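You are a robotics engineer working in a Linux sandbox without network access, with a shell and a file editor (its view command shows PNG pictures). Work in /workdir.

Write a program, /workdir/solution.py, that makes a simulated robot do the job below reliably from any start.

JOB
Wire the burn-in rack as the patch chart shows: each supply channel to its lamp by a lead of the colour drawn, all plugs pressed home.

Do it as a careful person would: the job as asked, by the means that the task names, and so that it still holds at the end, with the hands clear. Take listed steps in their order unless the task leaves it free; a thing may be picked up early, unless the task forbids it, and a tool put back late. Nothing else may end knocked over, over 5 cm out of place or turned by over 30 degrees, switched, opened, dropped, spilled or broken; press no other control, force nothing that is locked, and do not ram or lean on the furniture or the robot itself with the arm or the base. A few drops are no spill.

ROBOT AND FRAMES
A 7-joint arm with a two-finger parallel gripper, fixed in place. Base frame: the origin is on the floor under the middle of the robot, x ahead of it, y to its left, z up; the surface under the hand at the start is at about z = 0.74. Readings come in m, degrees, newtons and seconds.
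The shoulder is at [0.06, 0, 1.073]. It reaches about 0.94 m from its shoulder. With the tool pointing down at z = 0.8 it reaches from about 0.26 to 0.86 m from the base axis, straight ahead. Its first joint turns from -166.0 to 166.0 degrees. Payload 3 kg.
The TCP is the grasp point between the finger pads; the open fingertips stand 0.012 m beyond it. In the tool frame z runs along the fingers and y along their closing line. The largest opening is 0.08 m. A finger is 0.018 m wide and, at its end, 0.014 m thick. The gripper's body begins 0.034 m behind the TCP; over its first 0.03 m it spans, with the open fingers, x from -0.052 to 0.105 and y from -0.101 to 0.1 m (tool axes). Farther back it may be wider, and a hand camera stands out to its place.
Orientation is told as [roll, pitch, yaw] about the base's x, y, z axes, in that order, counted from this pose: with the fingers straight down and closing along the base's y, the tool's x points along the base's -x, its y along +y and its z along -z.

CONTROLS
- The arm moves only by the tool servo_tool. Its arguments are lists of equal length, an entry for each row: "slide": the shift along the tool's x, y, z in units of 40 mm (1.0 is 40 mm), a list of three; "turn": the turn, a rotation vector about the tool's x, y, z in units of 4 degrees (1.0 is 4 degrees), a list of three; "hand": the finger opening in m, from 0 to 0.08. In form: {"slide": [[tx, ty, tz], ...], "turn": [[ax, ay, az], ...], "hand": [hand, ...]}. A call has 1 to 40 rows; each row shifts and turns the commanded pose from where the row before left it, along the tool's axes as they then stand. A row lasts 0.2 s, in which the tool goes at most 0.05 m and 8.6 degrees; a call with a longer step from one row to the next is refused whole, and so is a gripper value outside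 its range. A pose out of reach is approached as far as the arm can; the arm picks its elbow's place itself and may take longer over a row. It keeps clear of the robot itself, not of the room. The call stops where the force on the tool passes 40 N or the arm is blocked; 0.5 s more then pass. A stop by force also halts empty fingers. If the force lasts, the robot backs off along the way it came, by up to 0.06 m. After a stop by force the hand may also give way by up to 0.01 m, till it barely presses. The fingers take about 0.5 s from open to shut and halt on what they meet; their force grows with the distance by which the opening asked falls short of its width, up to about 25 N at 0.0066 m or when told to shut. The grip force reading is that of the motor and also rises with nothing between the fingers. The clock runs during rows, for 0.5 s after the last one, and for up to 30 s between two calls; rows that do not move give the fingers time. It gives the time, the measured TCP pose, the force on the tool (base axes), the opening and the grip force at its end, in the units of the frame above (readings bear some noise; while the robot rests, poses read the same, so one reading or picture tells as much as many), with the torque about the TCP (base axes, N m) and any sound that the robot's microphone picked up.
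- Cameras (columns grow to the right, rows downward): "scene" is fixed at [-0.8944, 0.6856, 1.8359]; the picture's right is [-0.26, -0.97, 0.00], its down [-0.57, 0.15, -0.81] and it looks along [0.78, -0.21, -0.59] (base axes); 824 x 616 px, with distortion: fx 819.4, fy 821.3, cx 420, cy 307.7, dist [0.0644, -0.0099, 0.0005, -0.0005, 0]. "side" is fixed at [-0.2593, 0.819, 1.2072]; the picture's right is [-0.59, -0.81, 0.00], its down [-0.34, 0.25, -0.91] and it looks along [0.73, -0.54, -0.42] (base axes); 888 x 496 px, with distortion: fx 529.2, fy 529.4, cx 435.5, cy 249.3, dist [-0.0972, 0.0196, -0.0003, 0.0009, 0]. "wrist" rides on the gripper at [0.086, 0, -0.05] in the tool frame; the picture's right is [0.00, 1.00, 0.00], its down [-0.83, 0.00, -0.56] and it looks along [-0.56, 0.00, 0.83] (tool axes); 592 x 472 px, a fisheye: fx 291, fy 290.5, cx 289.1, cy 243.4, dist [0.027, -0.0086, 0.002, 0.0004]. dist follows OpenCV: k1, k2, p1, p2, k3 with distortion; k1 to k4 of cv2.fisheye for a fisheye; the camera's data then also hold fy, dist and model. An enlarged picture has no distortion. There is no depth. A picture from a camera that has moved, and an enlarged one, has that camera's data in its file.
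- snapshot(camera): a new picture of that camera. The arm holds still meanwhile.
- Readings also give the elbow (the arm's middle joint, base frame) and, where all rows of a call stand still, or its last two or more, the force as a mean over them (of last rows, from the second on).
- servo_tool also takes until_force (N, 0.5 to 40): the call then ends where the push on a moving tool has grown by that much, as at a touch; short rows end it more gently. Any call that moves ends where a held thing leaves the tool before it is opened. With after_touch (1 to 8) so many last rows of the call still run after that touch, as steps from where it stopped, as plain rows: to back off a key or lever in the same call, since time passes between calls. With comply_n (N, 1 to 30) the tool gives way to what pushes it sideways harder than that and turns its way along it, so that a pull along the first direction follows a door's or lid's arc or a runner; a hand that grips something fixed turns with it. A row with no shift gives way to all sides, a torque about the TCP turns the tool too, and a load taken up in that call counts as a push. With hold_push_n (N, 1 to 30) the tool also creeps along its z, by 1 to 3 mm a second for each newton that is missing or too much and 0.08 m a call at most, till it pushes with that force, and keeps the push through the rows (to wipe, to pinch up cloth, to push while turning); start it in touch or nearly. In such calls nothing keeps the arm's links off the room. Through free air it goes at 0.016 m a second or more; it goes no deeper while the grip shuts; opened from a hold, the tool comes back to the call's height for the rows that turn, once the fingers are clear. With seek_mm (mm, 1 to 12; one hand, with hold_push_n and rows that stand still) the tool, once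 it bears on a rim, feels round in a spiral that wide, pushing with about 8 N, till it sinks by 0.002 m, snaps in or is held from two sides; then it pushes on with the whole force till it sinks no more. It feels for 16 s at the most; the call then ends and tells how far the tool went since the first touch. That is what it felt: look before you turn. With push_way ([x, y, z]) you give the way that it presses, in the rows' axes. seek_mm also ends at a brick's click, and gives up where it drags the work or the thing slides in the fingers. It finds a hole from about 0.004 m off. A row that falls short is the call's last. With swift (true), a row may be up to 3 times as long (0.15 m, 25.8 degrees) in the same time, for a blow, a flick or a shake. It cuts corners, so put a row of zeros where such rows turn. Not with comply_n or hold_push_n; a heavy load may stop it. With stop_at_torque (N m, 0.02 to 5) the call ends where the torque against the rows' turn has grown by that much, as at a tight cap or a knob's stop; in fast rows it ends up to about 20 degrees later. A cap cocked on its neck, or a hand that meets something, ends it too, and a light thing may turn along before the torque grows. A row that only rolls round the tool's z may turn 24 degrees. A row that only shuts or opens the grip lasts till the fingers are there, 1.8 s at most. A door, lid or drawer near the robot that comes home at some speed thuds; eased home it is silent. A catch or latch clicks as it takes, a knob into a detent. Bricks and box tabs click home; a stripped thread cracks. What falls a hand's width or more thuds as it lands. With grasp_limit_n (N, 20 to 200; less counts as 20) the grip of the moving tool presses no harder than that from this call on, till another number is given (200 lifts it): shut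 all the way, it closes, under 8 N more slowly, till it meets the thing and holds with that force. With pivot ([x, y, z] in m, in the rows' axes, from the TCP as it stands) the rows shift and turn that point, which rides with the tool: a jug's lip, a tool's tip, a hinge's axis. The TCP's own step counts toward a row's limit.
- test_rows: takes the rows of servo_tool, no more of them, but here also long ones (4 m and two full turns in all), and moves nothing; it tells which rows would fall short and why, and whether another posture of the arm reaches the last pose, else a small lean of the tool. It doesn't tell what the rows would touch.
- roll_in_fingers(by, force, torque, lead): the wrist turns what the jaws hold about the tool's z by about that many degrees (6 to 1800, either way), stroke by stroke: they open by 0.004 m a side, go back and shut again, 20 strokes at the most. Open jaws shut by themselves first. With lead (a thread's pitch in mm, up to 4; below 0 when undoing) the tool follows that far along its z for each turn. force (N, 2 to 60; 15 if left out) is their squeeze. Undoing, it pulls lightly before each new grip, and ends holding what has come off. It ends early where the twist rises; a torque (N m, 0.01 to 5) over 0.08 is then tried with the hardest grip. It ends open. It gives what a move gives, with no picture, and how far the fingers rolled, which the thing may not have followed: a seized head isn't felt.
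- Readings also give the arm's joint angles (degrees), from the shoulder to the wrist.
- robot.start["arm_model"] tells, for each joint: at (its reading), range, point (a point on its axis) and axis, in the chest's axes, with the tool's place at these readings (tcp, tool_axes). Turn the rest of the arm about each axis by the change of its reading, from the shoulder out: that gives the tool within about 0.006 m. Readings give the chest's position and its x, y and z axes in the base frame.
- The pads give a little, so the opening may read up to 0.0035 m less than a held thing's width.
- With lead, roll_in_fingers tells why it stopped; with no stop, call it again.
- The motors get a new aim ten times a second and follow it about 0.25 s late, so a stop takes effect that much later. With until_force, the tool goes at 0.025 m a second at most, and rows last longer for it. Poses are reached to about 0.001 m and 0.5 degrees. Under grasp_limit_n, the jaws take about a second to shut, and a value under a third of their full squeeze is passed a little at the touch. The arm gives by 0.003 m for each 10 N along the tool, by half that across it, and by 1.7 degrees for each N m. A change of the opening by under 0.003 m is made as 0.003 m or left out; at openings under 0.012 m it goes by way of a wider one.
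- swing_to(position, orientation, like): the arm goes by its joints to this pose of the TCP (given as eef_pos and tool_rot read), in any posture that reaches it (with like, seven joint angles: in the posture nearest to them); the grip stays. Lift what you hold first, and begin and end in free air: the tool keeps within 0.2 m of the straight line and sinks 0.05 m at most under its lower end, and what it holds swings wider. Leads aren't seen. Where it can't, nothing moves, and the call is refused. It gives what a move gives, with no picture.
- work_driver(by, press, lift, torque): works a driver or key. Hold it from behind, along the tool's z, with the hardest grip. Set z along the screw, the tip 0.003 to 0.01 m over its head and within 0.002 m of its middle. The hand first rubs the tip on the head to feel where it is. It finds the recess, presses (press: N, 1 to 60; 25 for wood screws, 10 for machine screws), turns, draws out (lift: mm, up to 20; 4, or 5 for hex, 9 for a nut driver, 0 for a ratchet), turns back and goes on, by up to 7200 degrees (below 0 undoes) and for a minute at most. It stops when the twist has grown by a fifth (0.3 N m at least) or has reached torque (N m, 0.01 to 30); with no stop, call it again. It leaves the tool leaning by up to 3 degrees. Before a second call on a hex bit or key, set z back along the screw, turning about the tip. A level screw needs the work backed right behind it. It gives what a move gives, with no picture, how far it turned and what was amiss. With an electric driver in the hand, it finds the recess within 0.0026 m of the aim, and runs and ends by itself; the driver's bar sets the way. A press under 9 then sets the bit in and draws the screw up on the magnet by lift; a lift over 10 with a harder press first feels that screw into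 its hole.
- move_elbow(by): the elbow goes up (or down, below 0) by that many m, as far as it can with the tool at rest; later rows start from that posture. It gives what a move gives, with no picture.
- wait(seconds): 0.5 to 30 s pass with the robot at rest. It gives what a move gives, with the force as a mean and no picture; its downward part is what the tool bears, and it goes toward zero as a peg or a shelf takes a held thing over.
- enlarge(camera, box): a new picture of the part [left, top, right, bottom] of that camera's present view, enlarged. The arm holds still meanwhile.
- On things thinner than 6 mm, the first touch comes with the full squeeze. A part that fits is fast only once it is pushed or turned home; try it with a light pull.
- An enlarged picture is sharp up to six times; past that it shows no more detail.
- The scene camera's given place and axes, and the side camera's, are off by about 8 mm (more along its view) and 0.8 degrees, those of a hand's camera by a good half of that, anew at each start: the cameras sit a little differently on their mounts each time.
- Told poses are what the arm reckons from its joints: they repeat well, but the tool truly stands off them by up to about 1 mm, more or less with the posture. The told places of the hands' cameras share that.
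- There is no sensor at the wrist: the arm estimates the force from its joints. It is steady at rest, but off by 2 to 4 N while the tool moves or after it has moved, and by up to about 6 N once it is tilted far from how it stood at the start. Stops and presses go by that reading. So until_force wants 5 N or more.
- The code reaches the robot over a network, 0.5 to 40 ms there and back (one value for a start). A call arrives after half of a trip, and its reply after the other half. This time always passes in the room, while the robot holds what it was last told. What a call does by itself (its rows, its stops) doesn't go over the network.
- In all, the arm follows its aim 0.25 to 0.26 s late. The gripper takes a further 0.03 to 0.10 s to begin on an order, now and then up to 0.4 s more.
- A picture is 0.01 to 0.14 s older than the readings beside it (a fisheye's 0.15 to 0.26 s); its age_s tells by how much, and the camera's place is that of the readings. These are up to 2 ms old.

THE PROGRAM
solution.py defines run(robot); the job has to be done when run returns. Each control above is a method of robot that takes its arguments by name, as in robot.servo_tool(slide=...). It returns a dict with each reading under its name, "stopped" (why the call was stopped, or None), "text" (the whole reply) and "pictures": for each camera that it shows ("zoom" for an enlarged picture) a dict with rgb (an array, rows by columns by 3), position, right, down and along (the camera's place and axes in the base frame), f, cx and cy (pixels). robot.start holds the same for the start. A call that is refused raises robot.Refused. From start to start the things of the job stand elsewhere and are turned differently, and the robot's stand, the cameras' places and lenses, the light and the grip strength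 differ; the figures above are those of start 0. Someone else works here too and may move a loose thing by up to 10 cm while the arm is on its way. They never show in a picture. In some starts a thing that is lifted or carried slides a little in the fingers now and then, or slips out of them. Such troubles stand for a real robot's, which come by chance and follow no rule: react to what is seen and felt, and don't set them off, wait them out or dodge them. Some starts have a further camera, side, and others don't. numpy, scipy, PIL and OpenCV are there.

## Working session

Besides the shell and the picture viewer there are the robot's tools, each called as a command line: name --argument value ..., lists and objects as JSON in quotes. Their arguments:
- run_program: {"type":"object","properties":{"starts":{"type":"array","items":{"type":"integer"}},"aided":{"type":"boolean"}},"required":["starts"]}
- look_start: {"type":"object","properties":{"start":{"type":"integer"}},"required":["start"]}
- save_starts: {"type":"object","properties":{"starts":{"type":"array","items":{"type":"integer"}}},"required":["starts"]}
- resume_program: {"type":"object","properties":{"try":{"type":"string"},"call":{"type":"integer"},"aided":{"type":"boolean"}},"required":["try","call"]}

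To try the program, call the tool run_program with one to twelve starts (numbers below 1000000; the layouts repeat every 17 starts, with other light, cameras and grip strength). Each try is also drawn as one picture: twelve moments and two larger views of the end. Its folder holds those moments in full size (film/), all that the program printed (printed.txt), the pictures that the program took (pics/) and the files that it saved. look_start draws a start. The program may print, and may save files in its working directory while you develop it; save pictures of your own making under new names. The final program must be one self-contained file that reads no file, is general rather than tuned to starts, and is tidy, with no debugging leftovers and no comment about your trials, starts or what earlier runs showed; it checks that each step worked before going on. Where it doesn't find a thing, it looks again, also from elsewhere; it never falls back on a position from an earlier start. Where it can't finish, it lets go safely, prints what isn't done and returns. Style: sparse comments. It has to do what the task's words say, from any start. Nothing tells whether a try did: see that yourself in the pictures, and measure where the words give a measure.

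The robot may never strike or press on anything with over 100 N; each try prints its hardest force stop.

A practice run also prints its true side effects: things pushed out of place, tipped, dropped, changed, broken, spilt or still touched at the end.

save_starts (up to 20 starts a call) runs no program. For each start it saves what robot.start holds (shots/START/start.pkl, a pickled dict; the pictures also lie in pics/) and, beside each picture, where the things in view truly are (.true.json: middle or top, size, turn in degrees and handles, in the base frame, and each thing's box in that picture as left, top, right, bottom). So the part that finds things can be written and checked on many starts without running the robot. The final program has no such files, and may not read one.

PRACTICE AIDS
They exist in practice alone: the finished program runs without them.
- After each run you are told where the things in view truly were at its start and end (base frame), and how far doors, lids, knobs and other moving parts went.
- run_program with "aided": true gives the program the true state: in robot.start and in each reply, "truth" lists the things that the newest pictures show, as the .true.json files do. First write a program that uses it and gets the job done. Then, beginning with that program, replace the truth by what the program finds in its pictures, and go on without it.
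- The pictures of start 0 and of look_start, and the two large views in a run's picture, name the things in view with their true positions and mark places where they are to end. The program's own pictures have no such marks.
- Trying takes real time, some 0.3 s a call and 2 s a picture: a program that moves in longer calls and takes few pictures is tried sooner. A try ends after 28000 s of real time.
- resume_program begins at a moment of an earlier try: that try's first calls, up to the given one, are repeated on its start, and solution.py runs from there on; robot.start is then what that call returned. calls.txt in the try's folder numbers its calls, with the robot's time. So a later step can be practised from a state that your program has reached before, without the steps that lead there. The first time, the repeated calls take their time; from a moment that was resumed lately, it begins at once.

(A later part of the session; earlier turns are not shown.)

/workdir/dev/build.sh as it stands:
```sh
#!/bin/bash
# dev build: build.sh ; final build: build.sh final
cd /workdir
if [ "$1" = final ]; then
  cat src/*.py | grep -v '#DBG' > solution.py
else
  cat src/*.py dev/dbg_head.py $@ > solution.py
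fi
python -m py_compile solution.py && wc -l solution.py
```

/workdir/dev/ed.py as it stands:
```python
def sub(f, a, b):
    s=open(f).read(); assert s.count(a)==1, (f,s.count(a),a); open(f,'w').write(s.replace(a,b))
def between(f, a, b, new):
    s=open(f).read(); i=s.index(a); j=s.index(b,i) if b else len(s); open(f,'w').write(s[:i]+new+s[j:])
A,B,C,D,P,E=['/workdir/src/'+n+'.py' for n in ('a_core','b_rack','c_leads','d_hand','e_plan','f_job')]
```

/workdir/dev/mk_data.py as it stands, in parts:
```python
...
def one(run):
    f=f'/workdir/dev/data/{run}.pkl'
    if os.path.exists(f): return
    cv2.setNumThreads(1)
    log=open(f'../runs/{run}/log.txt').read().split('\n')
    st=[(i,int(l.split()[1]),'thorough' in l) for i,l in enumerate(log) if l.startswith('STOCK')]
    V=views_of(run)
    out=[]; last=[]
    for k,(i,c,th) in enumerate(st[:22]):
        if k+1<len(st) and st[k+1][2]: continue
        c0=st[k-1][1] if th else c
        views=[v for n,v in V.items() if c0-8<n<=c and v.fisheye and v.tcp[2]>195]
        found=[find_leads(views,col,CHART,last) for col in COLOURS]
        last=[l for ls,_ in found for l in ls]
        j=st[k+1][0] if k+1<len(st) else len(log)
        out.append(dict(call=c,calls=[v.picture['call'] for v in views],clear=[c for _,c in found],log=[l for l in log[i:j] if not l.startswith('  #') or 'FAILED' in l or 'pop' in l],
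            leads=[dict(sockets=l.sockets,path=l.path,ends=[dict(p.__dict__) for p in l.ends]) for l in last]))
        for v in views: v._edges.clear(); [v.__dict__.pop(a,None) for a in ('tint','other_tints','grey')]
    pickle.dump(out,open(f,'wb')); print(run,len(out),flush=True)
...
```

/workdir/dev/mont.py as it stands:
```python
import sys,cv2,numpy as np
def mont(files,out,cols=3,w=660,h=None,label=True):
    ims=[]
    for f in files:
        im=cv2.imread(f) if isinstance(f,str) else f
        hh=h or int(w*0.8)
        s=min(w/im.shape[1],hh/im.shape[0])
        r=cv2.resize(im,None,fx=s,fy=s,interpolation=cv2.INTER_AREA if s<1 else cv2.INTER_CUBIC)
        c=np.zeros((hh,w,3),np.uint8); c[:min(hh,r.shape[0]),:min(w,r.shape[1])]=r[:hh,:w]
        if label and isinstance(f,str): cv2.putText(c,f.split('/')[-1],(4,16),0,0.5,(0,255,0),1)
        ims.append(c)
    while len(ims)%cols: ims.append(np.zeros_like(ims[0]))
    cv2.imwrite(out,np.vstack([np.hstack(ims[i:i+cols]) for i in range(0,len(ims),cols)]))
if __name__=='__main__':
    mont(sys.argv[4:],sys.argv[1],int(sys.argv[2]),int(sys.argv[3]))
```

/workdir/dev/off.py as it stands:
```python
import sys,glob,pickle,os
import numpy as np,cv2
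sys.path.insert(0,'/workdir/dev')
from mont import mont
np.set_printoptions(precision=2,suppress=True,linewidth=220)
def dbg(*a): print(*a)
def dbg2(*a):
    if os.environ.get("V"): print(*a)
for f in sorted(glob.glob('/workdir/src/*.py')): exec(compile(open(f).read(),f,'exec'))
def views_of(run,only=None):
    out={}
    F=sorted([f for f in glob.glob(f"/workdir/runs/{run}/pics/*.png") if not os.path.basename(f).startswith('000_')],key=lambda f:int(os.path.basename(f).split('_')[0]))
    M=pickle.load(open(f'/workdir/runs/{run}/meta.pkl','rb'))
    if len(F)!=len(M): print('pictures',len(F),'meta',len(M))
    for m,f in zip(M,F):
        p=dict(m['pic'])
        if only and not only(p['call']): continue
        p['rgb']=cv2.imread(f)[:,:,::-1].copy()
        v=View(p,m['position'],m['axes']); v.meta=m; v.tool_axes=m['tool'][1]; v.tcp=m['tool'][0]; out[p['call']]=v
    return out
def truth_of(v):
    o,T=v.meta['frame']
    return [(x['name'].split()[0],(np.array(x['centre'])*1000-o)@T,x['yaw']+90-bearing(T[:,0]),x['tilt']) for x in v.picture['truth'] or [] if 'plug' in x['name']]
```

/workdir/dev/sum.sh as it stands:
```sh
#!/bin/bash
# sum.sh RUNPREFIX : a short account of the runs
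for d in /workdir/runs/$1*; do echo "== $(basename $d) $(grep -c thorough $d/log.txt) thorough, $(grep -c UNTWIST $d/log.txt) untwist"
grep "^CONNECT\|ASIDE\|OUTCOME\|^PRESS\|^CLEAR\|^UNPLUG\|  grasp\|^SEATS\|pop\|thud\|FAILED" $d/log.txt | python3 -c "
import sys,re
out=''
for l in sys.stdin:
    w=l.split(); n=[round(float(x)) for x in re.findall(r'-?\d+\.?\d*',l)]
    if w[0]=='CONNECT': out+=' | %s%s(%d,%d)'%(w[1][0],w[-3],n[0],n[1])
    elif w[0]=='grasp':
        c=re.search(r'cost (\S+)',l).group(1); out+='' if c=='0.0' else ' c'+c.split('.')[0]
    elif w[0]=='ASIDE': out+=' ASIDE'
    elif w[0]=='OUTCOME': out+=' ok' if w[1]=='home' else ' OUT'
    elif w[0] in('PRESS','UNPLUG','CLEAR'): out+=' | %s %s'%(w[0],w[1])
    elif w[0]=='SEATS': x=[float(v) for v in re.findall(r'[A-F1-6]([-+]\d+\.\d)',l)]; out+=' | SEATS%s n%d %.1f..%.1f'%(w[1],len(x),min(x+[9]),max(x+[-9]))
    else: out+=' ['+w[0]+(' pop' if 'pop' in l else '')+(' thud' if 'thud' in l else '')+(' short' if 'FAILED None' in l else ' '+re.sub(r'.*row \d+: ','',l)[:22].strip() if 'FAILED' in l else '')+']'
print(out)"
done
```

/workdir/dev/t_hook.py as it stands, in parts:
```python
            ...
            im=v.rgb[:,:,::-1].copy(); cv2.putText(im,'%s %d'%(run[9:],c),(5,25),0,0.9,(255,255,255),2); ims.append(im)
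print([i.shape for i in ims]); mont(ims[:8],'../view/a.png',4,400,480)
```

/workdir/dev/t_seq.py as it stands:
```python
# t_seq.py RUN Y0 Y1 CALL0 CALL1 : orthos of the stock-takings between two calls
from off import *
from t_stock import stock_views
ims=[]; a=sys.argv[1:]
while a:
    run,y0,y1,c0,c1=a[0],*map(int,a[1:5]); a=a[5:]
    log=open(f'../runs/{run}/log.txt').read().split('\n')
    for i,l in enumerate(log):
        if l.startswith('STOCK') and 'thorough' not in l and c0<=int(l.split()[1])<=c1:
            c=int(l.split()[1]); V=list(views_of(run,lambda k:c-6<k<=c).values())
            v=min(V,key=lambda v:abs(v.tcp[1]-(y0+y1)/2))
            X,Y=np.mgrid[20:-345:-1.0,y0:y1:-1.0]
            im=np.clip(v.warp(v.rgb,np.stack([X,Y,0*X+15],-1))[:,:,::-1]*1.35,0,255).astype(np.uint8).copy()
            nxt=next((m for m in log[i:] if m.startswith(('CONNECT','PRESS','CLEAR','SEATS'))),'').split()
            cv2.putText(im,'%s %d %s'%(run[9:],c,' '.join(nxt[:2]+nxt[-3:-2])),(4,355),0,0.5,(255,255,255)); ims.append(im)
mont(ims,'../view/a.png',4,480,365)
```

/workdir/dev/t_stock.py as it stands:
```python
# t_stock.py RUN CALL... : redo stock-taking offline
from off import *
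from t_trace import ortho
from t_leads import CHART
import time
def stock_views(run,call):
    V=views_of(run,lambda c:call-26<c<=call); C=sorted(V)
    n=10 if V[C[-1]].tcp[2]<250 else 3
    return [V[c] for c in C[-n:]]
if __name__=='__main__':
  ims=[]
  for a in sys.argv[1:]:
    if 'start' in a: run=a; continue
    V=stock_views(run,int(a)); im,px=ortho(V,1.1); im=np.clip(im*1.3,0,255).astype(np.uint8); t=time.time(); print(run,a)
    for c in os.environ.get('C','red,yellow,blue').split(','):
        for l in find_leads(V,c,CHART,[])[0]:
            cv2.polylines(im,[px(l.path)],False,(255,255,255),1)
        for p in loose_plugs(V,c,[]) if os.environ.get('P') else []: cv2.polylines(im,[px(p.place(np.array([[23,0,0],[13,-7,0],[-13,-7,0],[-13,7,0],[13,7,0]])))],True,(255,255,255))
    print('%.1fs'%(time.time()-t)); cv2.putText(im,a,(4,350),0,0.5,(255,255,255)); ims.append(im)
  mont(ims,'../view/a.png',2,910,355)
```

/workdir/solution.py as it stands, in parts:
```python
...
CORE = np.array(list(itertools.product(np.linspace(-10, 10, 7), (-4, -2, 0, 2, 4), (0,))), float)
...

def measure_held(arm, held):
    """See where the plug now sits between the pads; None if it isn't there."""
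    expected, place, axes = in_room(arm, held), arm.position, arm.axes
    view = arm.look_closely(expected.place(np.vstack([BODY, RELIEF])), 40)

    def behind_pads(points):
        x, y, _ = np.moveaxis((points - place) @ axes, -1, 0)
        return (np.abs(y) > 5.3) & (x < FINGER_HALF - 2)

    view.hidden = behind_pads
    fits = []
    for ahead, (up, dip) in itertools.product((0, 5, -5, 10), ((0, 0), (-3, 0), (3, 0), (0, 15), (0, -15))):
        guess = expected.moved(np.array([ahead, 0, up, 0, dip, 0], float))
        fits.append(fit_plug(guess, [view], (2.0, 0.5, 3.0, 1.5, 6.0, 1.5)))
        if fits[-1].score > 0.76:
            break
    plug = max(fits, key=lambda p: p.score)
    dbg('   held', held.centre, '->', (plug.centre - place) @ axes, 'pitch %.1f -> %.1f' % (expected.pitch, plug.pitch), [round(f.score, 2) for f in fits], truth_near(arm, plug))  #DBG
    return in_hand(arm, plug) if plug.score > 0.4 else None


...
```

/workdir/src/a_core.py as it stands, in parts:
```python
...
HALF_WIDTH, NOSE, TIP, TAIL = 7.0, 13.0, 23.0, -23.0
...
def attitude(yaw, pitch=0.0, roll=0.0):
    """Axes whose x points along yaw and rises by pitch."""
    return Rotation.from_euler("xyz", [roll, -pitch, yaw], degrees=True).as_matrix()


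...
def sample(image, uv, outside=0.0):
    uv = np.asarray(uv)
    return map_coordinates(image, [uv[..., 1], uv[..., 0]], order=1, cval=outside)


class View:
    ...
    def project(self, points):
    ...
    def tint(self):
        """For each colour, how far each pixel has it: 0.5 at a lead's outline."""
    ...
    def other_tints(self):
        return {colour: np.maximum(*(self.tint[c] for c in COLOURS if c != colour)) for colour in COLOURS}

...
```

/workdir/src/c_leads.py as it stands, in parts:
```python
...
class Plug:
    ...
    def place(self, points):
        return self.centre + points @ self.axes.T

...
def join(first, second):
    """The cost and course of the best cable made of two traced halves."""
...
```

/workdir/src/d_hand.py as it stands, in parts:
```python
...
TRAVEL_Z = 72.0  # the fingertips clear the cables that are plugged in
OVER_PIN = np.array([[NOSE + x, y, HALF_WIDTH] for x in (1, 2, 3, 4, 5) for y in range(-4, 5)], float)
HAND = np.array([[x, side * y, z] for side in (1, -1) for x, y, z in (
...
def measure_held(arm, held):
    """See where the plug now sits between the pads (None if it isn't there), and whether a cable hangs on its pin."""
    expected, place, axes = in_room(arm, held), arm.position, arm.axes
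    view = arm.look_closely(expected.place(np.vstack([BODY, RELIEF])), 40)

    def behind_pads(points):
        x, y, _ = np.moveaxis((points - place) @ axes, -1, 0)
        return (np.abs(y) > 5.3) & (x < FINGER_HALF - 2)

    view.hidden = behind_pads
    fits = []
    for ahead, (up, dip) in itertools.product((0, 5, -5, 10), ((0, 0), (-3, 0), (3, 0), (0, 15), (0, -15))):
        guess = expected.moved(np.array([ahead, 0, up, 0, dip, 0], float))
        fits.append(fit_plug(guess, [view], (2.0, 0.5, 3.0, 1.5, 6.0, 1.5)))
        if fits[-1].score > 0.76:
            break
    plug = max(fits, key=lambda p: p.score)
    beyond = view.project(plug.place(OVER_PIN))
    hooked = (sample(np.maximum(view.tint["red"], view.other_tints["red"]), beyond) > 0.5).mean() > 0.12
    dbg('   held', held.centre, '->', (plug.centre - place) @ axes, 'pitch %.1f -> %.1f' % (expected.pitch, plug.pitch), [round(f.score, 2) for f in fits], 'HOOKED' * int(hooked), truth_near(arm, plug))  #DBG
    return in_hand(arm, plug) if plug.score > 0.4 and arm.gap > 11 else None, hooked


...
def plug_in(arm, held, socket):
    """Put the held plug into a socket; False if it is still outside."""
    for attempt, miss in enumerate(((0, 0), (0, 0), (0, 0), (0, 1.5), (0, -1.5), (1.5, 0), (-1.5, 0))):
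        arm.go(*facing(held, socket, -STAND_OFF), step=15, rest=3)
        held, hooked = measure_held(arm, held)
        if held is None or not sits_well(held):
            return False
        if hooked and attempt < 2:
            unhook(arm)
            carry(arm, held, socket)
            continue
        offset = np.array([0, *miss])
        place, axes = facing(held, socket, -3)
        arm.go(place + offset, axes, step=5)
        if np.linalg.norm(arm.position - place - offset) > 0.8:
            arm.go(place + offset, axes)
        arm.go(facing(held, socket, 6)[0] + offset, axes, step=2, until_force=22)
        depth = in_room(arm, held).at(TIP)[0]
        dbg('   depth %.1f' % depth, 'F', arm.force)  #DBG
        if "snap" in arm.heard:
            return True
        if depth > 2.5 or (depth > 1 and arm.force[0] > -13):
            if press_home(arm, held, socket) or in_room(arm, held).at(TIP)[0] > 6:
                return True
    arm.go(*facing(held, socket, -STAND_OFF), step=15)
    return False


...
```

```bash
cd /workdir/dev && cat > t_hook2.py <<'EOF'
from off import *
import re
ims=[]
for d in sorted(glob.glob('../runs/01[01]*')):
    run=os.path.basename(d); log=open(d+'/log.txt').read().split('\n'); H={}
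    for i,l in enumerate(log):
        if l.startswith('CONNECT'): col=l.split()[1]
        if l.startswith('   held'):
            c=int(log[i-1].split()[0][1:])+1
            m=re.search(r'-> \[(.*?)\] pitch \S+ -> (\S+)',l); H[c]=(np.array(m.group(1).split(),float),float(m.group(2)),col)
    out=[]
    for c,v in views_of(run,lambda k:k in H).items():
        p=Plug(H[c][2],v.tcp+v.tool_axes@H[c][0],attitude(0,H[c][1]))
        G=np.array([[[NOSE+x,y,7] for y in range(-4,5)] for x in range(0,10)],float); uv=v.project(p.place(G))
        own=(sample(v.tint[p.colour],uv)>0.5).mean(1); oth=(sample(v.other_tints[p.colour],uv)>0.5).mean()
        out.append('%d:%d/%.2f'%(c,(own>0.2).sum(),oth) if oth>0 or (own>0.2).sum()>3 else '.')
        if out[-1]!='.':
            im=v.rgb[:,:,::-1].copy(); cv2.putText(im,run[9:]+' '+out[-1],(5,25),0,0.9,(255,255,255),2); ims.append(im)
            for q in uv[::3,::4].reshape(-1,2): cv2.circle(im,tuple(int(a) for a in q),2,(0,255,0),-1)
    print(run,' '.join(out))
mont(ims[:12],'../view/a.png',6,300,300)
EOF
python t_hook2.py
```

```text
010_start54 . . . 137:5/0.51 . . . . 317:4/0.00 . . .
010_start55 . 78:4/0.00 106:4/0.00 . . . 218:4/0.00 . 274:5/0.00 304:4/0.00 350:5/0.00 .
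010_start56 . . . . 166:5/0.00 . . . . . . .
010_start58 50:4/0.00 . 108:5/0.00 136:5/0.00 164:4/0.00 192:4/0.00 220:6/0.00 248:5/0.00 278:4/0.00 369:5/0.00 397:4/0.00 425:4/0.00
010_start59 50:4/0.00 . 108:5/0.00 136:4/0.00 164:4/0.00 192:1/0.02 . . 277:6/0.00 305:5/0.00 . .
010_start60 50:7/0.00 . 108:6/0.00 136:5/0.00 . . 220:6/0.00 . 276:4/0.00 304:5/0.00 376:0/0.02 423:6/0.00 472:7/0.00 616:10/0.67 774:6/0.00 .
011_start62 . . . . . . . . . . . .
011_start63 . . 106:5/0.00 134:6/0.00 . 190:8/0.00 . . . . 352:2/0.64 396:7/0.00
011_start64 50:7/0.00 78:8/0.00 . 136:6/0.00 . . 221:4/0.00 249:4/0.00 . . 336:6/0.00 365:10/0.00
011_start65 50:7/0.00 . . . . . . . 276:4/0.00 . . 361:5/0.00
011_start66 . . . . . . 220:0/0.01 . 277:4/0.00 . . . . . . . .
011_start67 . 78:5/0.00 106:5/0.00 . . . . . . . . .
011_start77 . . . . . . . . . . . .
```

View /workdir/view/a.png

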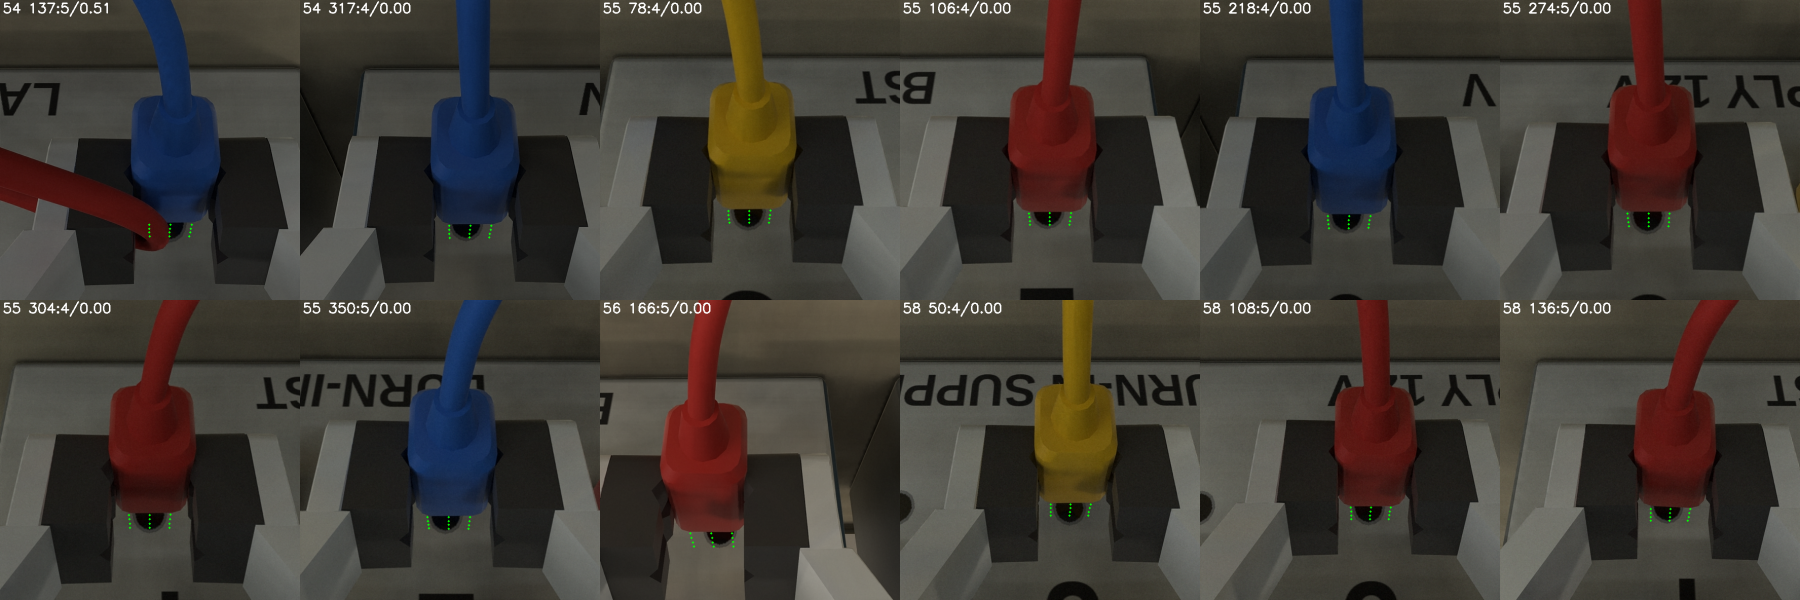

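```bash
cd /workdir/dev && python - <<'EOF'
from ed import *
sub(D,'''    beyond = view.project(plug.place(OVER_PIN))
    hooked = (sample(np.maximum(view.tint["red"], view.other_tints["red"]), beyond) > 0.5).mean() > 0.12
''','''    hooked = is_hooked(plug, view)
''')
sub(D,"def measure_held",'''def is_hooked(plug, view):
    beyond, lit = view.project(plug.place(OVER_PIN)), np.median(sample(view.grey, view.project(plug.place(CORE))))
    own = (sample(view.tint[plug.colour], beyond) > 0.7) & (sample(view.grey, beyond) > 0.6 * lit)
    return own.mean() > 0.35 or (sample(view.other_tints[plug.colour], beyond) > 0.5).mean() > 0.12


def measure_held''')
sub(D,"for x in (1, 2, 3, 4, 5) for y","for x in range(1, 10) for y")
sub(D,"if hooked and attempt < 2:","if hooked and attempt == 0:")
EOF
cat > t_hook2.py <<'EOF'
from off import *
import re
for d in sorted(glob.glob('../runs/01[01]*')):
    run=os.path.basename(d); log=open(d+'/log.txt').read().split('\n'); H={}
    for i,l in enumerate(log):
        if l.startswith('CONNECT'): col=l.split()[1]
        if l.startswith('   held'):
            c=int(log[i-1].split()[0][1:])+1
            m=re.search(r'-> \[(.*?)\] pitch \S+ -> (\S+)',l); H[c]=(np.array(m.group(1).split(),float),float(m.group(2)),col)
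    out=[]
    for c,v in views_of(run,lambda k:k in H).items():
        p=plug=Plug(H[c][2],v.tcp+v.tool_axes@H[c][0],attitude(0,H[c][1])); view=v
        beyond, lit = view.project(plug.place(OVER_PIN)), np.median(sample(view.grey, view.project(plug.place(CORE))))
        own = ((sample(view.tint[plug.colour], beyond) > 0.7) & (sample(view.grey, beyond) > 0.6 * lit)).mean()
        if own>0.08 or is_hooked(p,v): out.append('%d:%.2f%s'%(c,own,'H'*int(is_hooked(p,v))))
    print(run[9:],' '.join(out),end=' | ')
EOF
python t_hook2.py; cd .. && dev/build.sh && python -m pyflakes solution.py 2>/dev/null | head
```

```text
54 137:0.00H | 55  | 56  | 58  | 59  | 60 616:0.26H | 62  | 63 352:0.00H | 64  | 65  | 66  | 67  | 77  | 1487 solution.py
```

run_program --starts '[80,83,84,81,68,70]'

```text
start 80: the program ran to its end; ended at 1961 s after 1030 calls; force stops 1, the hardest at 40 N; side effects: none; picture: runs/012_start80/film.png
truly, at the start (base frame, m): red patch lead middle [0.167, 0.445, 0.743]; red plug middle [0.267, 0.524, 0.747], turned -66.0 degrees; red plug middle [0.292, 0.467, 0.747], turned -66.0 degrees; blue patch lead middle [0.301, 0.378, 0.743]; blue plug middle [0.385, 0.474, 0.747], turned -55.0 degrees; blue plug middle [0.421, 0.423, 0.747], turned -55.0 degrees; yellow patch lead middle [0.378, 0.255, 0.743]; yellow plug middle [0.47, 0.343, 0.747], turned -60.0 degrees; yellow plug middle [0.5, 0.29, 0.747], turned -60.0 degrees; yellow patch lead middle [0.543, 0.128, 0.743]; yellow plug middle [0.561, 0.254, 0.747], turned -22.0 degrees; yellow plug middle [0.619, 0.231, 0.747], turned -22.0 degrees; red patch lead middle [0.593, 0.026, 0.743]; red plug middle [0.624, 0.15, 0.747], turned -30.0 degrees; red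 plug middle [0.678, 0.12, 0.747], turned -32.0 degrees; blue patch lead middle [0.624, 0.011, 0.744]
truly, at the end (base frame, m): red patch lead middle [0.362, 0.419, 0.757]; red plug middle [0.388, 0.558, 0.782], turned -45.0 degrees; red plug middle [0.512, 0.434, 0.782], turned -46.0 degrees; blue patch lead middle [0.365, 0.442, 0.763]; blue plug middle [0.328, 0.618, 0.782], turned -45.0 degrees; blue plug middle [0.541, 0.404, 0.782], turned -45.0 degrees; yellow patch lead middle [0.446, 0.34, 0.76]; yellow plug middle [0.448, 0.498, 0.782], turned -45.0 degrees; yellow plug middle [0.601, 0.345, 0.782], turned -45.0 degrees; yellow patch lead middle [0.644, 0.209, 0.775]; yellow plug middle [0.571, 0.375, 0.782], turned -45.0 degrees; yellow plug middle [0.724, 0.222, 0.782], turned 135.0 degrees; red patch lead middle [0.693, 0.155, 0.777]; red plug middle [0.631, 0.315, 0.782], turned -43.0 degrees; red plug middle [0.844, 0.102, 0.782], turned 152.0 degrees; blue patch lead middle [0.759, 0.111, 0.776]
Not done: channel 6 to lamp E (blue)
steps 35 time 1960.5 undone 1

start 83: the program ran to its end; ended at 678 s after 382 calls; force stops 0; side effects: none; picture: runs/012_start83/film.png
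truly, at the start (base frame, m): red patch lead middle [0.293, 0.488, 0.743]; red plug middle [0.365, 0.593, 0.747], turned -49.0 degrees; red plug middle [0.406, 0.547, 0.747], turned -49.0 degrees; blue patch lead middle [0.39, 0.407, 0.743]; blue plug middle [0.446, 0.522, 0.747], turned -39.0 degrees; blue plug middle [0.492, 0.483, 0.747], turned -42.0 degrees; yellow patch lead middle [0.408, 0.293, 0.743]; yellow plug middle [0.516, 0.367, 0.747], turned -63.0 degrees; yellow plug middle [0.531, 0.309, 0.747], turned -77.0 degrees; yellow patch lead middle [0.558, 0.192, 0.743]; yellow plug middle [0.62, 0.304, 0.747], turned -43.0 degrees; yellow plug middle [0.665, 0.262, 0.747], turned -43.0 degrees; red patch lead middle [0.628, 0.103, 0.743]; red plug middle [0.702, 0.206, 0.747], turned -49.0 degrees; red plug middle [0.742, 0.161, 0.747], turned -55.0 degrees; blue patch lead middle [0.677, 0.074, 0.744]
truly, at the end (base frame, m): red patch lead middle [0.398, 0.454, 0.757]; red plug middle [0.423, 0.593, 0.782], turned -45.0 degrees; red plug middle [0.547, 0.469, 0.782], turned -45.0 degrees; blue patch lead middle [0.401, 0.477, 0.763]; blue plug middle [0.363, 0.653, 0.782], turned -45.0 degrees; blue plug middle [0.577, 0.44, 0.782], turned -45.0 degrees; yellow patch lead middle [0.477, 0.378, 0.76]; yellow plug middle [0.483, 0.533, 0.782], turned -45.0 degrees; yellow plug middle [0.636, 0.38, 0.782], turned -45.0 degrees; yellow patch lead middle [0.6, 0.256, 0.76]; yellow plug middle [0.607, 0.41, 0.782], turned -45.0 degrees; yellow plug middle [0.759, 0.257, 0.782], turned -45.0 degrees; red patch lead middle [0.704, 0.175, 0.761]; red plug middle [0.666, 0.35, 0.782], turned -44.0 degrees; red plug middle [0.879, 0.137, 0.782], turned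 -45.0 degrees; blue patch lead middle [0.672, 0.178, 0.761]
steps 12 time 677.7 undone 0

start 84: the program ran to its end; ended at 703 s after 403 calls; force stops 0; side effects: none; picture: runs/012_start84/film.png
truly, at the start (base frame, m): red patch lead middle [0.246, 0.55, 0.743]; red plug middle [0.292, 0.67, 0.747], turned -35.0 degrees; red plug middle [0.342, 0.634, 0.747], turned -35.0 degrees; blue patch lead middle [0.337, 0.452, 0.743]; blue plug middle [0.371, 0.576, 0.747], turned -29.0 degrees; blue plug middle [0.425, 0.545, 0.747], turned -29.0 degrees; yellow patch lead middle [0.348, 0.335, 0.743]; yellow plug middle [0.429, 0.433, 0.747], turned -54.0 degrees; yellow plug middle [0.466, 0.383, 0.747], turned -54.0 degrees; yellow patch lead middle [0.48, 0.256, 0.744]; yellow plug middle [0.53, 0.373, 0.747], turned -37.0 degrees; yellow plug middle [0.58, 0.336, 0.747], turned -37.0 degrees; red patch lead middle [0.535, 0.191, 0.744]; red plug middle [0.628, 0.279, 0.747], turned -61.0 degrees; red plug middle [0.658, 0.224, 0.747], turned -61.0 degrees; blue patch lead middle [0.704, 0.083, 0.743]
truly, at the end (base frame, m): red patch lead middle [0.326, 0.525, 0.757]; red plug middle [0.353, 0.664, 0.782], turned -45.0 degrees; red plug middle [0.476, 0.54, 0.782], turned -45.0 degrees; blue patch lead middle [0.329, 0.548, 0.763]; blue plug middle [0.293, 0.724, 0.782], turned -45.0 degrees; blue plug middle [0.506, 0.51, 0.782], turned -46.0 degrees; yellow patch lead middle [0.406, 0.449, 0.76]; yellow plug middle [0.413, 0.604, 0.781], turned -45.0 degrees; yellow plug middle [0.565, 0.451, 0.782], turned -45.0 degrees; yellow patch lead middle [0.535, 0.321, 0.76]; yellow plug middle [0.536, 0.481, 0.782], turned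 -45.0 degrees; yellow plug middle [0.688, 0.328, 0.782], turned -45.0 degrees; red patch lead middle [0.63, 0.252, 0.758]; red plug middle [0.595, 0.421, 0.782], turned -45.0 degrees; red plug middle [0.809, 0.208, 0.782], turned -45.0 degrees; blue patch lead middle [0.6, 0.251, 0.76]
steps 13 time 703.0 undone 0

start 81: the program ran to its end; ended at 749 s after 409 calls; force stops 0; side effects: none; picture: runs/012_start81/film.png
truly, at the start (base frame, m): red patch lead middle [0.143, 0.634, 0.743]; red plug middle [0.252, 0.7, 0.747], turned -73.0 degrees; red plug middle [0.27, 0.64, 0.747], turned -73.0 degrees; blue patch lead middle [0.249, 0.495, 0.743]; blue plug middle [0.326, 0.597, 0.747], turned -51.0 degrees; blue plug middle [0.365, 0.548, 0.747], turned -51.0 degrees; yellow patch lead middle [0.391, 0.377, 0.744]; yellow plug middle [0.423, 0.522, 0.747], turned -17.0 degrees; yellow plug middle [0.464, 0.453, 0.747], turned -20.0 degrees; yellow patch lead middle [0.501, 0.37, 0.743]; yellow plug middle [0.563, 0.48, 0.747], turned -40.0 degrees; yellow plug middle [0.61, 0.439, 0.747], turned -44.0 degrees; red patch lead middle [0.54, 0.249, 0.744]; red plug middle [0.621, 0.365, 0.747], turned -50.0 degrees; red plug middle [0.638, 0.3, 0.747], turned -37.0 degrees; blue patch lead middle [0.624, 0.191, 0.744]
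truly, at the end (base frame, m): red patch lead middle [0.33, 0.591, 0.759]; red plug middle [0.353, 0.735, 0.782], turned -45.0 degrees; red plug middle [0.476, 0.611, 0.782], turned -45.0 degrees; blue patch lead middle [0.33, 0.619, 0.763]; blue plug middle [0.293, 0.795, 0.782], turned -45.0 degrees; blue plug middle [0.506, 0.581, 0.782], turned -45.0 degrees; yellow patch lead middle [0.405, 0.525, 0.756]; yellow plug middle [0.413, 0.674, 0.782], turned -45.0 degrees; yellow plug middle [0.565, 0.522, 0.782], turned -45.0 degrees; yellow patch lead middle [0.53, 0.397, 0.759]; yellow plug middle [0.536, 0.551, 0.782], turned -45.0 degrees; yellow plug middle [0.688, 0.399, 0.782], turned -45.0 degrees; red patch lead middle [0.631, 0.316, 0.765]; red plug middle [0.595, 0.492, 0.782], turned -45.0 degrees; red plug middle [0.809, 0.278, 0.782], turned -45.0 degrees; blue patch lead middle [0.605, 0.316, 0.759]
steps 12 time 748.7 undone 0

start 68: the program ran to its end; ended at 833 s after 446 calls; force stops 0; side effects: none; picture: runs/012_start68/film.png
truly, at the start (base frame, m): red patch lead middle [0.155, 0.42, 0.745]; red plug middle [0.148, 0.552, 0.747], turned -9.0 degrees; red plug middle [0.205, 0.532, 0.747], turned -9.0 degrees; blue patch lead middle [0.214, 0.389, 0.743]; blue plug middle [0.282, 0.497, 0.747], turned -44.0 degrees; blue plug middle [0.325, 0.453, 0.747], turned -46.0 degrees; yellow patch lead middle [0.349, 0.291, 0.744]; yellow plug middle [0.386, 0.415, 0.747], turned -31.0 degrees; yellow plug middle [0.438, 0.381, 0.747], turned -30.0 degrees; yellow patch lead middle [0.412, 0.244, 0.744]; yellow plug middle [0.491, 0.344, 0.747], turned -50.0 degrees; yellow plug middle [0.528, 0.295, 0.747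], turned -54.0 degrees; red patch lead middle [0.5, 0.126, 0.744]; red plug middle [0.567, 0.238, 0.747], turned -44.0 degrees; red plug middle [0.603, 0.193, 0.747], turned -46.0 degrees; blue patch lead middle [0.598, 0.093, 0.744]
truly, at the end (base frame, m): red patch lead middle [0.301, 0.479, 0.761]; red plug middle [0.317, 0.628, 0.782], turned -45.0 degrees; red plug middle [0.441, 0.505, 0.782], turned -45.0 degrees; blue patch lead middle [0.296, 0.512, 0.761]; blue plug middle [0.257, 0.688, 0.782], turned -45.0 degrees; blue plug middle [0.471, 0.475, 0.782], turned -45.0 degrees; yellow patch lead middle [0.384, 0.411, 0.76]; yellow plug middle [0.377, 0.568, 0.782], turned -45.0 degrees; yellow plug middle [0.53, 0.416, 0.782], turned -46.0 degrees; yellow patch lead middle [0.486, 0.305, 0.76]; yellow plug middle [0.5, 0.445, 0.782], turned -45.0 degrees; yellow plug middle [0.653, 0.293, 0.782], turned -45.0 degrees; red patch lead middle [0.596, 0.21, 0.765]; red plug middle [0.56, 0.386, 0.782], turned -45.0 degrees; red plug middle [0.773, 0.172, 0.782], turned -45.0 degrees; blue patch lead middle [0.572, 0.208, 0.759]
steps 13 time 833.5 undone 0

start 70: the program ran to its end; ended at 754 s after 423 calls; force stops 0; side effects: none; picture: runs/012_start70/film.png
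truly, at the start (base frame, m): red patch lead middle [0.043, 0.608, 0.743]; red plug middle [0.139, 0.693, 0.747], turned -63.0 degrees; red plug middle [0.167, 0.637, 0.747], turned -63.0 degrees; blue patch lead middle [0.205, 0.447, 0.744]; blue plug middle [0.304, 0.544, 0.747], turned -56.0 degrees; blue plug middle [0.317, 0.48, 0.747], turned -53.0 degrees; yellow patch lead middle [0.259, 0.494, 0.743]; yellow plug middle [0.344, 0.588, 0.747], turned -56.0 degrees; yellow plug middle [0.38, 0.537, 0.747], turned -56.0 degrees; yellow patch lead middle [0.393, 0.323, 0.743]; yellow plug middle [0.408, 0.45, 0.747], turned -21.0 degrees; yellow plug middle [0.466, 0.428, 0.747], turned -21.0 degrees; red patch lead middle [0.49, 0.242, 0.744]; red plug middle [0.553, 0.362, 0.747], turned -40.0 degrees; red plug middle [0.588, 0.309, 0.747], turned -38.0 degrees; blue patch lead middle [0.56, 0.185, 0.744]
truly, at the end (base frame, m): red patch lead middle [0.264, 0.586, 0.761]; red plug middle [0.282, 0.734, 0.782], turned -45.0 degrees; red plug middle [0.406, 0.611, 0.782], turned -45.0 degrees; blue patch lead middle [0.261, 0.62, 0.759]; blue plug middle [0.222, 0.795, 0.782], turned -45.0 degrees; blue plug middle [0.435, 0.581, 0.782], turned -45.0 degrees; yellow patch lead middle [0.34, 0.516, 0.761]; yellow plug middle [0.342, 0.674, 0.782], turned -45.0 degrees; yellow plug middle [0.495, 0.522, 0.782], turned -45.0 degrees; yellow patch lead middle [0.46, 0.396, 0.761]; yellow plug middle [0.465, 0.551, 0.782], turned -45.0 degrees; yellow plug middle [0.618, 0.399, 0.782], turned -45.0 degrees; red patch lead middle [0.564, 0.327, 0.764]; red plug middle [0.524, 0.492, 0.782], turned -45.0 degrees; red plug middle [0.738, 0.278, 0.782], turned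 -45.0 degrees; blue patch lead middle [0.583, 0.313, 0.768]
steps 14 time 754.4 undone 0
```

```bash
cd /workdir/dev && sed -i "s/x=\[float(v) for v in re.findall(r'\[A-F1-6\](\[-+\]\\\\d+\\\\.\\\\d)',l)\]/x=[float(v) for v in re.findall(r'\\\\((-?\\\\d+\\\\.\\\\d)\\\\)',l)]/; s/pop\\\\|thud/HOOKED\\\\|pop\\\\|thud/" sum.sh && bash sum.sh 012; grep ORDER ../runs/012_start80/log.txt | head -16
```

```text
== 012_start68 1 thorough, 1 untwist
 | yC(-115,81) ok | y4(-100,17) ok | y3(-83,-40) c9 ok | r5(-112,-172) ok | yD(-99,-105) c4 ok | b6(-66,-318) ok | bE(-90,-375) ok | UNPLUG C [#255 pop] OUT | b2(-132,151) c5 ok | yC(-94,108) ok | r1(-161,292) ok | bA(-127,215) ok | rB(-186,347) ok | rF(-112,-223) ok | SEATS446 n12 -0.1..0.2
== 012_start70 0 thorough, 1 untwist
 | y3(-125,-10) ok | b6(-81,-318) ok | bE(-96,-379) ok | rF(-88,-213) cinf ASIDE | rF(-70,-170) c26 | rF(-67,-173) c3 ok | yD(-100,-67) ok | r5(-84,-145) c0 ok | y4(-83,71) ok | bA(-132,128) c7 ok | b2(-172,67) ok | yC(-62,133) c6 ok | r1(-163,292) ok | rB(-139,350) ok | SEATS423 n12 -0.3..0.2
== 012_start80 6 thorough, 3 untwist
 [#1 short] | y4(-123,11) ok | r1(-145,283) ok | rB(-117,337) ok | bA(-74,222) ok | b2(-85,161) c6 ok | yC(-107,70) c1 ok | y3(-105,-58) ok | r5(-134,-176) ok | yD(-80,-115) ok | b6(-100,-295) ok | rF(-96,-199) c84 ASIDE | bE(-70,-237) cinf ASIDE [#354 the force on the tool] | bE(-41,-216) cinf ASIDE [#375 the force on the tool] | bE(-44,-216) c256 [#395 the force on the tool] | bE(-28,-223) cinf ASIDE | rF(-22,-188) c342 [#438 the force on the tool] | rF(-23,-188) c284 [#458 the force on the tool] [#461 pop] [held] [#465 the force on the tool] [held] [held] OUT [#476 the force on the tool] | yD(-73,-119) cinf ASIDE | bE(-120,-248) ok | yD(-127,-170) c7 [held] OUT | PRESS 3 | yD(-99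,-201) cinf ASIDE [#620 the force on the tool] | yD(-127,-130) c12 [#640 the force on the tool] | rF(-134,-77) c23 | rF(-110,-105) c50 [#684 the force on the tool] | yD(-99,-131) c14 ok | rF(-102,-104) c61 ASIDE | rF(-92,-127) c26 [#757 pop] ok | b6(-79,-240) cinf ASIDE [#785 the force on the tool] | b6(-111,-254) | b6(-111,-254) | b6(-111,-254) | b6(-111,-254) | SEATS896 n10 -0.3..2.0 | PRESS 3 | b6(-109,-252) | b6(-109,-252) | b6(-109,-252) | SEATS986 n11 -0.3..2.3 | PRESS D | SEATS1030 n11 -0.4..0.4
== 012_start81 2 thorough, 1 untwist
 | yC(-113,79) ok | b2(-136,139) ok | y4(-124,-2) ok | r1(-137,271) ok | rB(-103,325) ok | bA(-128,201) ok | y3(-44,-50) c4 ok | r5(-84,-171) ok | yD(-40,-111) ok | b6(-81,-315) ok | bE(-103,-372) ok | rF(-111,-225) ok | SEATS409 n12 -0.3..0.5
== 012_start83 0 thorough, 1 untwist
 | r1(-58,259) ok | rB(-53,320) c6 ok | bA(-48,214) ok | yC(-108,54) ok | b2(-43,153) ok | y4(-138,3) ok | rF(-94,-251) ok | y3(-79,-64) ok | r5(-90,-191) ok | yD(-77,-126) c4 ok | b6(-82,-306) c11 ok | bE(-112,-360) c0 ok | SEATS382 n12 -0.3..0.7
== 012_start84 0 thorough, 1 untwist
 | r1(-41,266) ok | rB(-52,327) c3 ok | bA(-63,204) ok | yC(-123,62) ok | b2(-45,145) ok | y4(-130,1) ok | r5(-91,-187) ok | yD(-84,-112) ok | b6(-56,-334) ok | rF(-108,-247) ok | y3(-93,-51) ok | bE(-47,-394) cinf ASIDE | bE(-158,-288) ok | SEATS403 n12 -0.2..0.4
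  ORDER 10 4:0 1:0 2:0 B:0 A:0 C:2 3:0 5:6 D:0 6:0 F:0 E:0 clasps []
  ORDER 10 1:0 2:0 B:0 A:0 C:2 3:0 5:6 D:0 6:0 F:0 E:0 clasps []
  ORDER 10 B:0 A:0 2:0 C:3 3:0 5:6 D:0 6:0 F:0 E:0 clasps []
  ORDER 10 A:0 2:0 C:2 3:0 5:6 D:0 6:0 F:0 E:0 clasps []
  ORDER 15 2:5 C:4 3:0 5:6 D:0 6:0 F:0 E:0 clasps []
  ORDER 9 C:3 3:0 5:6 D:0 6:0 F:0 E:0 clasps []
  ORDER 7 3:0 5:6 D:0 6:0 F:0 E:0 clasps []
  ORDER 7 5:6 D:0 6:0 F:0 E:0 clasps []
  ORDER 3 D:1 6:0 F:0 E:3 clasps []
  ORDER 3 6:0 F:0 E:2 clasps []
  ORDER 25 F:17 E:8 clasps [('56', np.float64(1.0))]
  ORDER 30 E:12 F:18 clasps [('56', np.float64(4.0))]
  ORDER 43 E:19 F:24 clasps [('56', np.float64(4.0))]
  ORDER 32 E:13 F:18 clasps [('56', np.float64(1.0))]
  ORDER 32 E:12 F:20 clasps [('56', np.float64(2.25))]
  ORDER 27 F:18 E:9 clasps [('56', np.float64(1.0))]
```

View /workdir/runs/012_start80/film.png

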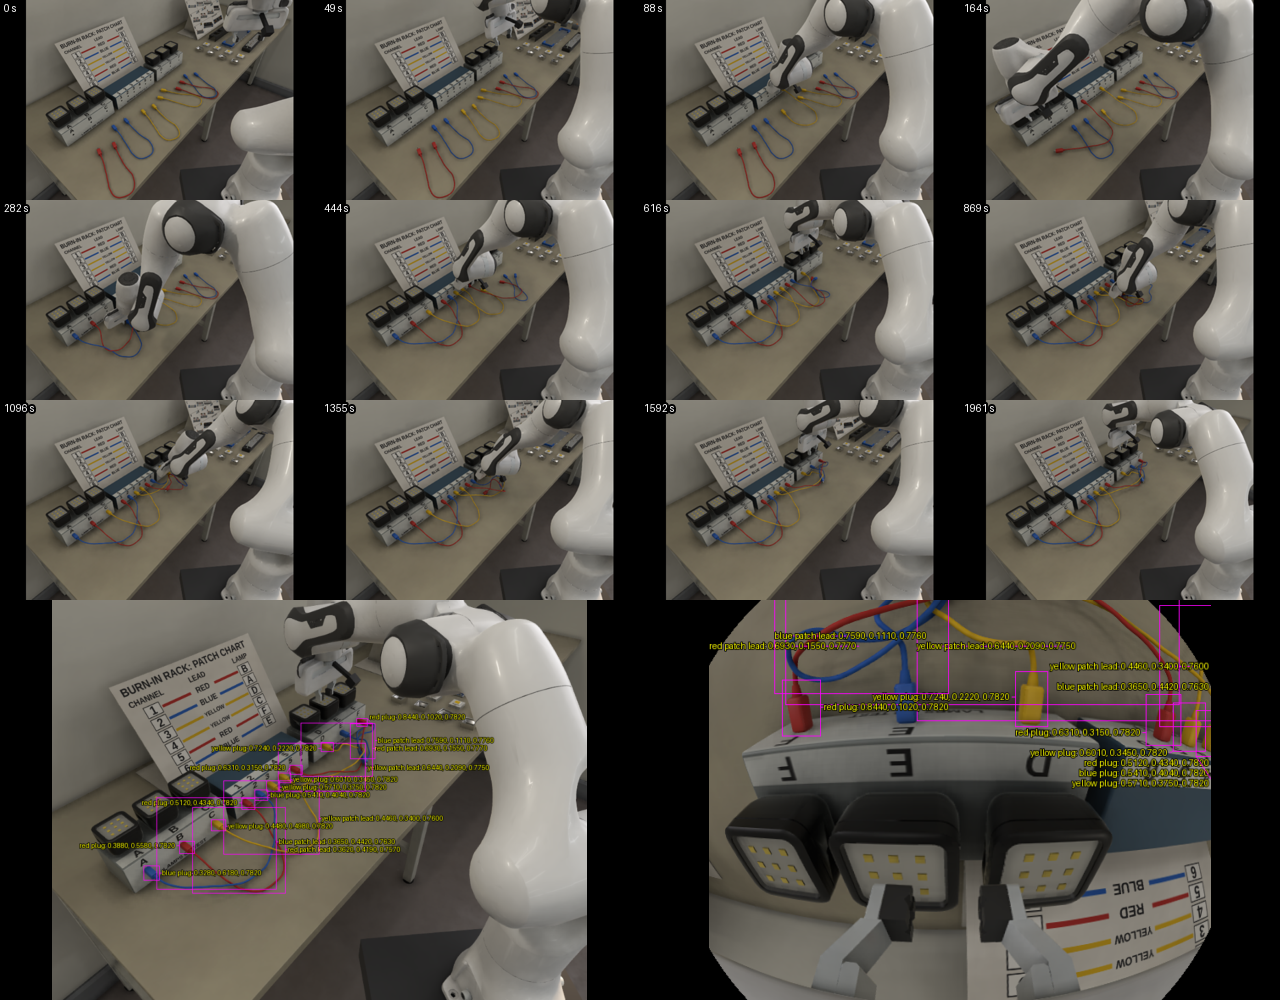

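```bash
cd /workdir/dev && python t_seq.py 012_start80 20 -460 215 520; grep -n "^CONNECT\|^STOCK\|  grasp\|ASIDE\|inspect\|over pin" ../runs/012_start80/log.txt | sed -n '36,72p' | cut -c1-170
```

```text
250:STOCK 235
255:CONNECT red [-133.84 -175.66    7.22] 5 try 1
260:  inspect 243 [-133.76 -175.27    7.58] yaw 15 pitch 0 [0.86, 0.86, 0.93, 0.92] 
261:  grasp [-136.66 -176.04   16.56] slide [0. 0. 0.] cost 0.0 clutter 2227
265:  over pin False [0. 0. 0.]
283:STOCK 264
288:CONNECT yellow [ -79.61 -114.71    7.07] D try 1
293:  inspect 272 [ -79.18 -114.15    7.19] yaw 9 pitch 0 [0.86, 0.91, 0.85, 0.89] 
294:  grasp [ -82.14 -114.63   16.19] slide [0. 0. 0.] cost 0.0 clutter 1915
298:  over pin False [0. 0. 0.]
315:STOCK 292
320:CONNECT blue [-100.12 -294.57    7.27] 6 try 1
325:  inspect 300 [-100.4  -294.      7.85] yaw -21 pitch 1 [0.79, 0.9, 0.84, 0.89] 
326:  grasp [-103.19 -292.9    16.81] slide [0. 0. 0.] cost 0.0 clutter 2428
330:  over pin False [0. 0. 0.]
347:STOCK 320
352:CONNECT red [ -95.58 -198.73    6.96] F try 1
357:  inspect 328 [ -96.02 -197.84    8.88] yaw -76 pitch -7 [0.79, 0.89, 0.9, 0.61] 
358:  grasp [ -96.76 -194.96   21.52] slide [ 4.72 -5.17  0.  ] cost 84.3 clutter 3479
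359:  ASIDE [-19.1   61.9   11.36] yaw -248 slide [-26.46  64.81   0.  ] cost 29.4 to [-100.   -258.73    7.  ]
370:STOCK 341
375:CONNECT blue [ -70.35 -237.23    7.86] E try 1
380:  inspect 349 [ -71.17 -236.01   10.28] yaw -85 pitch -15 [0.79, 0.86, 0.8, 0.77] 
381:  grasp [ -71.45 -233.13   20.05] slide [0. 0. 0.] cost inf clutter 2446
382:  ASIDE [-14.18  60.92  22.66] yaw -28 slide [-6.18  3.29  0.  ] cost 21.8 to [-100.   -252.23    7.  ]
394:STOCK 363
399:CONNECT blue [ -41.41 -215.88    8.16] E try 2
404:  inspect 371 [ -42.35 -215.56   10.87] yaw -41 pitch -15 [0.84, 0.87, 0.76, 0.8] 
405:  grasp [ -44.53 -213.63   20.62] slide [0. 0. 0.] cost inf clutter 2202
406:  ASIDE [-51.03  37.6   20.32] yaw -33 slide [0. 0. 0.] cost 28.3 to [-100.   -245.88    7.  ]
417:STOCK 384
422:CONNECT blue [ -43.65 -215.97    9.07] E try 3
427:  inspect 392 [ -44.37 -215.22   11.25] yaw -39 pitch -16 [0.82, 0.79, 0.8, 0.87] 
428:  grasp [ -46.62 -213.42   24.37] slide [-68.8   12.92   0.  ] cost 256.6 clutter 2338
439:STOCK 405
444:CONNECT blue [ -27.9  -222.78    9.21] E try 4
449:  inspect 413 [ -27.67 -222.39    8.73] yaw -41 pitch -2 [0.8, 0.61, 0.71, 0.8] 
```

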